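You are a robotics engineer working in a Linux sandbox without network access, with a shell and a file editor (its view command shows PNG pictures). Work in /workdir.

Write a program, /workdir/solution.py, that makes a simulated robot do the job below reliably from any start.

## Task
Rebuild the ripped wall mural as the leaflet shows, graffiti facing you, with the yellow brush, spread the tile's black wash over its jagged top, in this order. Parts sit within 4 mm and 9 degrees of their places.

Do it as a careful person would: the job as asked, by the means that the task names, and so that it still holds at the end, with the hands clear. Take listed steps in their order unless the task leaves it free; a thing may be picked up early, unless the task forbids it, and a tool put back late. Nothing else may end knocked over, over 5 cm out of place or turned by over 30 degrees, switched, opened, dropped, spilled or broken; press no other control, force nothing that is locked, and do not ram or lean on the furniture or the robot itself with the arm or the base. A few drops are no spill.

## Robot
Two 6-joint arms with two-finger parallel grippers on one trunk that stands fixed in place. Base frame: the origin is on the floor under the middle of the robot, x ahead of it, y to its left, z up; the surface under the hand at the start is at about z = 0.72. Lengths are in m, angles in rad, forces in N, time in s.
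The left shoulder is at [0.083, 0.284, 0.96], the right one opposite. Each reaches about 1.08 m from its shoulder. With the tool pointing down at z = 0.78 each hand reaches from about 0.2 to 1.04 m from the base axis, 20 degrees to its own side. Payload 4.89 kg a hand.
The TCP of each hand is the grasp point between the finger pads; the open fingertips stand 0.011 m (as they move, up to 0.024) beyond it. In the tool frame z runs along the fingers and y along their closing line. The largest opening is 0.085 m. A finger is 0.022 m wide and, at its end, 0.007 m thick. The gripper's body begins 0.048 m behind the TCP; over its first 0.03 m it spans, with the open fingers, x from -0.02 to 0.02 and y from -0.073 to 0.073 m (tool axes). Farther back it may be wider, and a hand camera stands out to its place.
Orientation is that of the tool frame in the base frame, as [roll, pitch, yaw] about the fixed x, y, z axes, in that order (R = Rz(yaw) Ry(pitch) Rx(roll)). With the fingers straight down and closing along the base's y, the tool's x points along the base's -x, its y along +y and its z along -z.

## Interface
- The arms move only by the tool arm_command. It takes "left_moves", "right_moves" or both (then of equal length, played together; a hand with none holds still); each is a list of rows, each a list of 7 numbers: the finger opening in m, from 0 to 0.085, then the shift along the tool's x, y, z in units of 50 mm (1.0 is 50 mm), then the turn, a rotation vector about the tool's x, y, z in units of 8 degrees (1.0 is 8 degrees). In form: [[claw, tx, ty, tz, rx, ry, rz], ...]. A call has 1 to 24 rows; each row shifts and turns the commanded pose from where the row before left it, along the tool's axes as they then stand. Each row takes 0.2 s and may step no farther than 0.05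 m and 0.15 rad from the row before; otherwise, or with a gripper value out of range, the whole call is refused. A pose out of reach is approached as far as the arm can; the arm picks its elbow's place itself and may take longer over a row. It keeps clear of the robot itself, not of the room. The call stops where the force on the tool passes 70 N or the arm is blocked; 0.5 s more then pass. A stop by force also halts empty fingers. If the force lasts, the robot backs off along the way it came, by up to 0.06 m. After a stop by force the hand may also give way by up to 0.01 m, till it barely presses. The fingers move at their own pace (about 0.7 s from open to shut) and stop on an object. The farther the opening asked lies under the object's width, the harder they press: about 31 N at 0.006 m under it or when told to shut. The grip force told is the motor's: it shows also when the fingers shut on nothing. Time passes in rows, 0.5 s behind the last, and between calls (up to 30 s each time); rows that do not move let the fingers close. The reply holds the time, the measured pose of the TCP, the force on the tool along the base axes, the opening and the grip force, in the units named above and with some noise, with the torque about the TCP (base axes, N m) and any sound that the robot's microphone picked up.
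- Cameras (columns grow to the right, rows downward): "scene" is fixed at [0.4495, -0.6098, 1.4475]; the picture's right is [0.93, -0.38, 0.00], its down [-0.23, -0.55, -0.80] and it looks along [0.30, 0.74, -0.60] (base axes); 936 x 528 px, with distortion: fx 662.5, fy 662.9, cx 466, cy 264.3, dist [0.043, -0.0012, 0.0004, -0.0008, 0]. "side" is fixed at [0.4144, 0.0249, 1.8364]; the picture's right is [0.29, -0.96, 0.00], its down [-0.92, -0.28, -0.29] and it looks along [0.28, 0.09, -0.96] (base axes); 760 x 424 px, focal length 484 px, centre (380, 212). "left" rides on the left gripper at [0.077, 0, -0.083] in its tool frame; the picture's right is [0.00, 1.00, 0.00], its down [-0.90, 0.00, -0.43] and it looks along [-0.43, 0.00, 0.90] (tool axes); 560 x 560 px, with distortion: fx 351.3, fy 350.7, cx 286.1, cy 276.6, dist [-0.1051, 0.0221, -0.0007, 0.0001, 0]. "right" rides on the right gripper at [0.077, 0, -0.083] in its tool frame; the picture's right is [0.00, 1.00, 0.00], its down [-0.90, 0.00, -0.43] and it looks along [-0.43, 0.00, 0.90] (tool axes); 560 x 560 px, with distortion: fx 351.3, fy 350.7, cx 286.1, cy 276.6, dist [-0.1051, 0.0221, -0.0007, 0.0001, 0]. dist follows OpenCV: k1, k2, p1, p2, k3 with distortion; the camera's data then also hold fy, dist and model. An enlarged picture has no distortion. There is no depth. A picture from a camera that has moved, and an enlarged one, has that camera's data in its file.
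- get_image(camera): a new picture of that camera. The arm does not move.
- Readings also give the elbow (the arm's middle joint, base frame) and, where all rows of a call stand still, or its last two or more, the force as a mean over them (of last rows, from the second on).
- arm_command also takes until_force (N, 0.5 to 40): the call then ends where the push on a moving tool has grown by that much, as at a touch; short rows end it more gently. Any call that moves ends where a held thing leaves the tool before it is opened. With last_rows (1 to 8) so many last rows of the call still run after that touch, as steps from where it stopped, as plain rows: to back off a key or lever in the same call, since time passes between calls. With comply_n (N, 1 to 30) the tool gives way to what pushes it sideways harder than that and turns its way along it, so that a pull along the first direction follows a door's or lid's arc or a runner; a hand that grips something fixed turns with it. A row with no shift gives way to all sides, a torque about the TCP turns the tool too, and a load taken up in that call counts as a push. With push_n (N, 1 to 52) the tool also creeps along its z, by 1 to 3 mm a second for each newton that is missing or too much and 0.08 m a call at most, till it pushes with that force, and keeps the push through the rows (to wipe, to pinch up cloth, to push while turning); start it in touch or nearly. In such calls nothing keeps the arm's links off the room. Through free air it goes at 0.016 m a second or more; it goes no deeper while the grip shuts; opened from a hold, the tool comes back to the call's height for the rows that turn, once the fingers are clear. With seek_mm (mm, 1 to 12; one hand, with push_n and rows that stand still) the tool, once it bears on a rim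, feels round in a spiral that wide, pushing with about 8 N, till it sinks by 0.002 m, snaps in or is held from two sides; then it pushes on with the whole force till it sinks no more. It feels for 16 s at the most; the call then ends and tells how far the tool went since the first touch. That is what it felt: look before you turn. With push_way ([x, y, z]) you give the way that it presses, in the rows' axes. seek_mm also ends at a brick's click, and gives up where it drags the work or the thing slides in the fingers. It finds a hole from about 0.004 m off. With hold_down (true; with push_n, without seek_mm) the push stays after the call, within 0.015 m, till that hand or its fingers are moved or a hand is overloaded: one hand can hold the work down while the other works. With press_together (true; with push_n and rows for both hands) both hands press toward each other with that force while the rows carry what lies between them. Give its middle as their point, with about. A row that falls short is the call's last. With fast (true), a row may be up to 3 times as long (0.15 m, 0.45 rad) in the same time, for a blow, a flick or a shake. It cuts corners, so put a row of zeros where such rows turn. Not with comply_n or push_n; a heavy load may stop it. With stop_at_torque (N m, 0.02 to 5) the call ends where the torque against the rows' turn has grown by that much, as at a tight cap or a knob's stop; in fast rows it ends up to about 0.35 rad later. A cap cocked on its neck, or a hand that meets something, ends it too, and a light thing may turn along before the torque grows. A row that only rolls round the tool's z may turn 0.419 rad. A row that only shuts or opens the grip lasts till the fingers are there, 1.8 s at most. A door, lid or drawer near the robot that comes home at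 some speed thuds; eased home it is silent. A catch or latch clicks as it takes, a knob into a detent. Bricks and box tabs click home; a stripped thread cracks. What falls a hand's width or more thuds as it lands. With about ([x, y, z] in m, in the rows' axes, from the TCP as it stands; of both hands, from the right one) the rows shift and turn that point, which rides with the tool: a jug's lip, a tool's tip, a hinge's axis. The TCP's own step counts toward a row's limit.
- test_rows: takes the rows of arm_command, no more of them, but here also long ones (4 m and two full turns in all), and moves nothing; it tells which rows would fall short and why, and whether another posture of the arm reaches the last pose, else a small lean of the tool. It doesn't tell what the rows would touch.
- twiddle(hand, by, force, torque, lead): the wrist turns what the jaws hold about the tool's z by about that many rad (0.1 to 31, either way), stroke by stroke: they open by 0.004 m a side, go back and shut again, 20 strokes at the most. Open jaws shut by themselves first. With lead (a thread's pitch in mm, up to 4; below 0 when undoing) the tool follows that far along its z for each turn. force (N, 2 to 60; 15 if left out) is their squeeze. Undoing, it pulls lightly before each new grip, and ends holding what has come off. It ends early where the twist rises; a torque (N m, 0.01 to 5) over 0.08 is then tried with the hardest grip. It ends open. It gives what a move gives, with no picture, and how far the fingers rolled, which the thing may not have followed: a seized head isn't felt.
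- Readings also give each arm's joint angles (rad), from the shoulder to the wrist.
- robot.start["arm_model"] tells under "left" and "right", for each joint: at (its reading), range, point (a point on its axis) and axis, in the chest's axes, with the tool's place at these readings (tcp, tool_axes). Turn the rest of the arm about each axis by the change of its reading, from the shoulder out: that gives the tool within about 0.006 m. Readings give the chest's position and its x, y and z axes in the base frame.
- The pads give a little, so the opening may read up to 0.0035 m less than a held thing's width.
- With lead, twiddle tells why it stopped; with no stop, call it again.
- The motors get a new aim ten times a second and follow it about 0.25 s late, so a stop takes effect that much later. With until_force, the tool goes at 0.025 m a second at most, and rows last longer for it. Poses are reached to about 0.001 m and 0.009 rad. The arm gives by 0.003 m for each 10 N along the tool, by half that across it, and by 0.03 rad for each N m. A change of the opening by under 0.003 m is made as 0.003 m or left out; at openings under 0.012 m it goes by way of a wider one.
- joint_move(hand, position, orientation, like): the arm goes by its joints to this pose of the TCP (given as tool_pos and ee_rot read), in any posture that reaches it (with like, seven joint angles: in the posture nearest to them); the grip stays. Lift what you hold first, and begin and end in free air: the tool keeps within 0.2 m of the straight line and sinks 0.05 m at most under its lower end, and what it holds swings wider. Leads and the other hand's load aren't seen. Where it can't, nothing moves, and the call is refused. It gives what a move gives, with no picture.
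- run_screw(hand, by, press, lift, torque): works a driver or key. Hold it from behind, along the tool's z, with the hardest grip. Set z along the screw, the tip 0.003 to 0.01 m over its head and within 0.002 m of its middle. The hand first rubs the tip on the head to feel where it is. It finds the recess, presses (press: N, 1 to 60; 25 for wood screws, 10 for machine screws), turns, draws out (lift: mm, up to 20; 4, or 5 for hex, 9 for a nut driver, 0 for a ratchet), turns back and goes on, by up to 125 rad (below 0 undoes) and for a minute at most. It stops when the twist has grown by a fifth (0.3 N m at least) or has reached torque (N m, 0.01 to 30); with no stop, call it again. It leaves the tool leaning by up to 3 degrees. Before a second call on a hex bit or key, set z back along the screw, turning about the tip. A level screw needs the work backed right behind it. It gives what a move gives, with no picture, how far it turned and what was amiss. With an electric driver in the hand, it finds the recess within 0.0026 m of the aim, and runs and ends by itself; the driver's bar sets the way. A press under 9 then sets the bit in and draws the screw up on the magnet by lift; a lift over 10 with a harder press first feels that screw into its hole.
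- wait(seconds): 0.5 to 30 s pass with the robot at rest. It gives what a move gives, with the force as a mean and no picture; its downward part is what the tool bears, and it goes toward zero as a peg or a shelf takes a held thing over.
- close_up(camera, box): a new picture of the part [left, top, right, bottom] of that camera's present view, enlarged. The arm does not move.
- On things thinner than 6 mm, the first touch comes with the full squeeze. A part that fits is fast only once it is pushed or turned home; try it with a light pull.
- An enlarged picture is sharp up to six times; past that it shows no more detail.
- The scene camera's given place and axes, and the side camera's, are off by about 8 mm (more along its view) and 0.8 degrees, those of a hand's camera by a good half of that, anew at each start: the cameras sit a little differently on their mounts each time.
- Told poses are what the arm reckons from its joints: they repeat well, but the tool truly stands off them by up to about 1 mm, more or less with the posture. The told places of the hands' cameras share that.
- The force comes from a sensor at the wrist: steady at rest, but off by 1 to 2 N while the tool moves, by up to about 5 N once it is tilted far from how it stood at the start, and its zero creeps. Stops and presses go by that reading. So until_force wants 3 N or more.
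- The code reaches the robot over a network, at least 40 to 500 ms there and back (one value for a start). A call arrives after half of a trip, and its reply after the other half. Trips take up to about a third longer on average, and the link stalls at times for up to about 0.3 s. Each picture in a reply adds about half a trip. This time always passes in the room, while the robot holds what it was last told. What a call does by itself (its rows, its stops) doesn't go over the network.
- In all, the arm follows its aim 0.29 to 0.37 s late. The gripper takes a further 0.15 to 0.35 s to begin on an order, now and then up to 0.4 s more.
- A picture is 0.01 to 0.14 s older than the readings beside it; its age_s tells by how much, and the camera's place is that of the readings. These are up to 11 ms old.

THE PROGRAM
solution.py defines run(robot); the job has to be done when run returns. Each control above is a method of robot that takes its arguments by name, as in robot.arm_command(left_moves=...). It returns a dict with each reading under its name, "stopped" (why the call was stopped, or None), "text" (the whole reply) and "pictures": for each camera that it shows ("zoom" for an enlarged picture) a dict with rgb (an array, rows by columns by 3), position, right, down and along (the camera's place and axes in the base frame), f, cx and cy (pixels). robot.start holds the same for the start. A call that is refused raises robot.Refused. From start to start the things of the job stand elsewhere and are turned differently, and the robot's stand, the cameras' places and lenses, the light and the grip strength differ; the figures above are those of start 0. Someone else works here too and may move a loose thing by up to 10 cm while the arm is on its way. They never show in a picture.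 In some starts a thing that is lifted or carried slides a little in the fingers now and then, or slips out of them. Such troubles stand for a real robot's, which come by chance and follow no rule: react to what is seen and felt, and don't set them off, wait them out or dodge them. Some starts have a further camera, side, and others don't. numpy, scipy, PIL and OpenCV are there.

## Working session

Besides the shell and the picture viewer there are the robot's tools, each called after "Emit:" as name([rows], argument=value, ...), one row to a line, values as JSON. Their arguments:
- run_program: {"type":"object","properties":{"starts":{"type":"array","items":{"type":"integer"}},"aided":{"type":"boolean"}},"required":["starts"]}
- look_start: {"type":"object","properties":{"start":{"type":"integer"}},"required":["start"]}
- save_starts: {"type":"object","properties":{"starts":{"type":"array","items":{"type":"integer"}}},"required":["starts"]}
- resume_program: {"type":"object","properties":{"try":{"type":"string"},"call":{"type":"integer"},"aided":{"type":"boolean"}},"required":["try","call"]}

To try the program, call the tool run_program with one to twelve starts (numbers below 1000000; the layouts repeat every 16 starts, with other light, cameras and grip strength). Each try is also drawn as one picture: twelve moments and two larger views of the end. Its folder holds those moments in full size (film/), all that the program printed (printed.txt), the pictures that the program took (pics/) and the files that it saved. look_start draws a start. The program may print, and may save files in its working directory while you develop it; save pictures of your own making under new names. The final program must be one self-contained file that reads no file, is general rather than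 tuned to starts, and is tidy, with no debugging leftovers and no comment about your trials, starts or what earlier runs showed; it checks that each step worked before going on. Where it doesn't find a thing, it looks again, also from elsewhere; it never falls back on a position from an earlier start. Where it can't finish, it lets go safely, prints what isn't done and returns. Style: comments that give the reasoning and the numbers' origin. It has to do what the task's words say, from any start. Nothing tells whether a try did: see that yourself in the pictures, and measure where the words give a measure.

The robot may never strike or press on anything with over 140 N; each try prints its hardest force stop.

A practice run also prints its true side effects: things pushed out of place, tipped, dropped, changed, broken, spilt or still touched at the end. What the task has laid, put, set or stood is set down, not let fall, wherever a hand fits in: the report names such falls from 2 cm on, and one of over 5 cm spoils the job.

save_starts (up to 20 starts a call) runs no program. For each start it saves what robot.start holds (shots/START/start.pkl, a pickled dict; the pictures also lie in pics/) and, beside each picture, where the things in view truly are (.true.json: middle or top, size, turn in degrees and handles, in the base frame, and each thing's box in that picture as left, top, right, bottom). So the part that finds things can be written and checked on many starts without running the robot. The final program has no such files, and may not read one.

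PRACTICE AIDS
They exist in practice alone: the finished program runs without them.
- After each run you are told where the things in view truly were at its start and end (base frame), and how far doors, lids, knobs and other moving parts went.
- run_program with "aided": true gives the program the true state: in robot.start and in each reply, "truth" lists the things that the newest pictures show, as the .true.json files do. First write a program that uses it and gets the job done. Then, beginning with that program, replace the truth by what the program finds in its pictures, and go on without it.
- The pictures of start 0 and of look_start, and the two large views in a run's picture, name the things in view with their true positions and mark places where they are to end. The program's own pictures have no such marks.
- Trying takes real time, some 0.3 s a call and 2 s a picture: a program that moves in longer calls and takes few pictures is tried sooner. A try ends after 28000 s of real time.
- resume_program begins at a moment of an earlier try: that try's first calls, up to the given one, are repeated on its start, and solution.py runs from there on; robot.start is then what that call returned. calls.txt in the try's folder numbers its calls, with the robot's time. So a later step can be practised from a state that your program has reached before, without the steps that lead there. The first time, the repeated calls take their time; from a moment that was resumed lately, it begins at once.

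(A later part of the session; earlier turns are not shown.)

Emit:
resume_program(try="049_start70", call=344)

```text
start 70: the program ran to its end; ended at 691 s after 0 calls; force stops 0; side effects: rip crest is still touched; picture: runs/054_start70/film.png
truly, at the start (base frame, m): blue wall piece middle [0.908, -0.295, 0.743], turned -120.0 degrees; green wall piece middle [0.768, 0.228, 0.744], turned -97.0 degrees; red wall piece middle [0.869, -0.177, 0.741], turned 97.0 degrees; purple wall piece middle [0.705, 0.081, 0.741], turned 86.0 degrees; yellow wall piece middle [0.9, 0.363, 0.741], turned 55.0 degrees; small wall piece middle [0.781, -0.336, 0.736], turned -6.0 degrees; jagged wall top middle [0.649, 0.263, 0.748], turned -47.0 degrees; yellow brush middle [0.668, -0.066, 0.744], turned -65.0 degrees; wash tile middle [0.65, -0.25, 0.724], turned -87.0 degrees; brush rest middle [0.663, -0.058, 0.732], turned -65.0 degrees; mould plate middle [0.71, -0.392, 0.75], turned -90.0 degrees; mould plate middle [0.71, -0.436, 0.75], turned -90.0 degrees
truly, at the end (base frame, m): blue wall piece middle [0.82, 0.062, 0.763], turned -90.0 degrees; green wall piece middle [0.819, -0.021, 0.764], turned -90.0 degrees; red wall piece middle [0.819, 0.085, 0.799], turned -89.0 degrees; purple wall piece middle [0.82, -0.042, 0.8], turned -90.0 degrees; yellow wall piece middle [0.82, 0.021, 0.799], turned -90.0 degrees; small wall piece middle [0.796, -0.345, 0.736], turned 25.0 degrees; jagged wall top middle [0.651, 0.265, 0.752], turned -47.0 degrees; yellow brush middle [0.668, -0.066, 0.744], turned -65.0 degrees; brush rest middle [0.663, -0.058, 0.732], turned -65.0 degrees; leaflet middle [1.03, 0.052, 0.853], turned -83.0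 degrees; mould plate middle [0.71, -0.48, 0.75], turned -90.0 degrees; mould plate middle [0.71, -0.524, 0.75], turned -90.0 degrees; mould plate middle [0.71, -0.436, 0.75], turned -90.0 degrees; mould plate middle [0.71, -0.568, 0.75], turned -90.0 degrees
t 691.2
right_tool_pos [0.42, -0.5001, 1.0863]
right_gripper_width 0.0519
right_grip_force 0.0
right_contact_force [0.0, -0.2, 0.2]
left_tool_pos [0.6513, 0.2637, 0.7748]
left_gripper_width 0.0339
left_grip_force 8.7
left_contact_force [0.7, -0.6, -0.8]
stopped None
```

Emit:
resume_program(try="049_start70", call=345)

```text
start 70: the program ran to its end; ended at 693 s after 0 calls; force stops 0; side effects: rip crest is still touched; picture: runs/055_start70/film.png
truly, at the start (base frame, m): blue wall piece middle [0.908, -0.295, 0.743], turned -120.0 degrees; green wall piece middle [0.768, 0.228, 0.744], turned -97.0 degrees; red wall piece middle [0.869, -0.177, 0.741], turned 97.0 degrees; purple wall piece middle [0.705, 0.081, 0.741], turned 86.0 degrees; yellow wall piece middle [0.9, 0.363, 0.741], turned 55.0 degrees; small wall piece middle [0.781, -0.336, 0.736], turned -6.0 degrees; jagged wall top middle [0.649, 0.263, 0.748], turned -47.0 degrees; yellow brush middle [0.668, -0.066, 0.744], turned -65.0 degrees; wash tile middle [0.65, -0.25, 0.724], turned -87.0 degrees; brush rest middle [0.663, -0.058, 0.732], turned -65.0 degrees; mould plate middle [0.71, -0.392, 0.75], turned -90.0 degrees; mould plate middle [0.71, -0.436, 0.75], turned -90.0 degrees
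truly, at the end (base frame, m): blue wall piece middle [0.82, 0.062, 0.763], turned -90.0 degrees; green wall piece middle [0.819, -0.021, 0.764], turned -90.0 degrees; red wall piece middle [0.819, 0.085, 0.799], turned -89.0 degrees; purple wall piece middle [0.82, -0.042, 0.8], turned -90.0 degrees; yellow wall piece middle [0.82, 0.021, 0.799], turned -90.0 degrees; small wall piece middle [0.796, -0.345, 0.736], turned 25.0 degrees; jagged wall top middle [0.65, 0.264, 0.818], turned -47.0 degrees; yellow brush middle [0.668, -0.066, 0.744], turned -65.0 degrees; brush rest middle [0.663, -0.058, 0.732], turned -65.0 degrees; leaflet middle [1.03, 0.052, 0.853], turned -83.0 degrees; mould plate middle [0.71, -0.48, 0.75], turned -90.0 degrees; mould plate middle [0.71, -0.524, 0.75], turned -90.0 degrees; mould plate middle [0.71, -0.436, 0.75], turned -90.0 degrees; mould plate middle [0.71, -0.568, 0.75], turned -90.0 degrees
t 692.9
right_tool_pos [0.4199, -0.5, 1.0863]
right_gripper_width 0.0519
right_grip_force 0.0
right_contact_force [0.0, -0.1, -0.1]
left_tool_pos [0.6501, 0.2633, 0.8412]
left_gripper_width 0.0339
left_grip_force 8.7
left_contact_force [0.9, -0.9, -0.6]
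stopped None
```

```bash
cd /workdir; cp dev/final_048.py solution.py; cmp solution.py dev/final_048.py && echo restored
```

```text
restored
```

```bash
cd /workdir; cmp solution.py runs/049_start70/solution.py && cmp solution.py runs/048_start51/solution.py && echo "identical to the tested file"; python3 -B -c "import ast;ast.parse(open('solution.py').read());print('parses')"; wc -l solution.py; grep -n -E "open\(|np\.load|pickle|imread|imwrite|truth|TODO|DEBUG|[Ss]tart [0-9]|trial|earlier run" solution.py; grep -n -E "^(import|from) " solution.py; for d in runs/048_* runs/049_*; do echo "== $d"; cat $d/printed.txt; done
```

```text
identical to the tested file
parses
1877 solution.py
1296:        def still_open(hunches):
1301:        for _, piece, pose in still_open(hunches):
1304:        for fit, piece, pose in still_open(hunches):
1317:        for fit, piece, pose in still_open(unseen + hunches):
1320:        for _, piece, pose in islice(still_open(hunches), 2):
2:from collections import Counter, namedtuple
3:from contextlib import contextmanager, suppress
4:from itertools import compress, islice, product
6:import cv2
7:import numpy as np
8:from scipy.optimize import least_squares
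9:from scipy.spatial import ConvexHull
10:from scipy.spatial.transform import Rotation
== runs/048_start51
the jagged top is not where it was seen; looking again
The mural is rebuilt and its top is washed.
== runs/048_start52
The mural is rebuilt and its top is washed.
== runs/048_start53
the green piece is not in the fingers any more; looking again
the red piece is not in the fingers any more; looking again
The mural is rebuilt and its top is washed.
== runs/048_start55
The mural is rebuilt and its top is washed.
== runs/048_start56
The mural is rebuilt and its top is washed.
== runs/048_start57
The mural is rebuilt and its top is washed.
== runs/048_start58
the red piece is not where it was seen; looking again
The mural is rebuilt and its top is washed.
== runs/048_start59
the small piece is not in the fingers any more; looking again
The mural is rebuilt and its top is washed.
== runs/048_start60
The mural is rebuilt and its top is washed.
== runs/048_start61
The mural is rebuilt and its top is washed.
== runs/048_start62
The mural is rebuilt and its top is washed.
== runs/048_start63
the yellow piece is not where it was seen; looking again
The mural is rebuilt and its top is washed.
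== runs/049_start64
The mural is rebuilt and its top is washed.
== runs/049_start65
The mural is rebuilt and its top is washed.
== runs/049_start66
The mural is rebuilt and its top is washed.
== runs/049_start70
the small piece is not in the fingers any more; looking again
no hand got at the small piece; looking again
the small piece is not in the fingers any more; looking again
the jagged top is not in the fingers any more; looking again
the jagged top is not in the fingers any more; looking again
the brush has shifted in the fingers; looking again
The mural is rebuilt and its top is washed.
```

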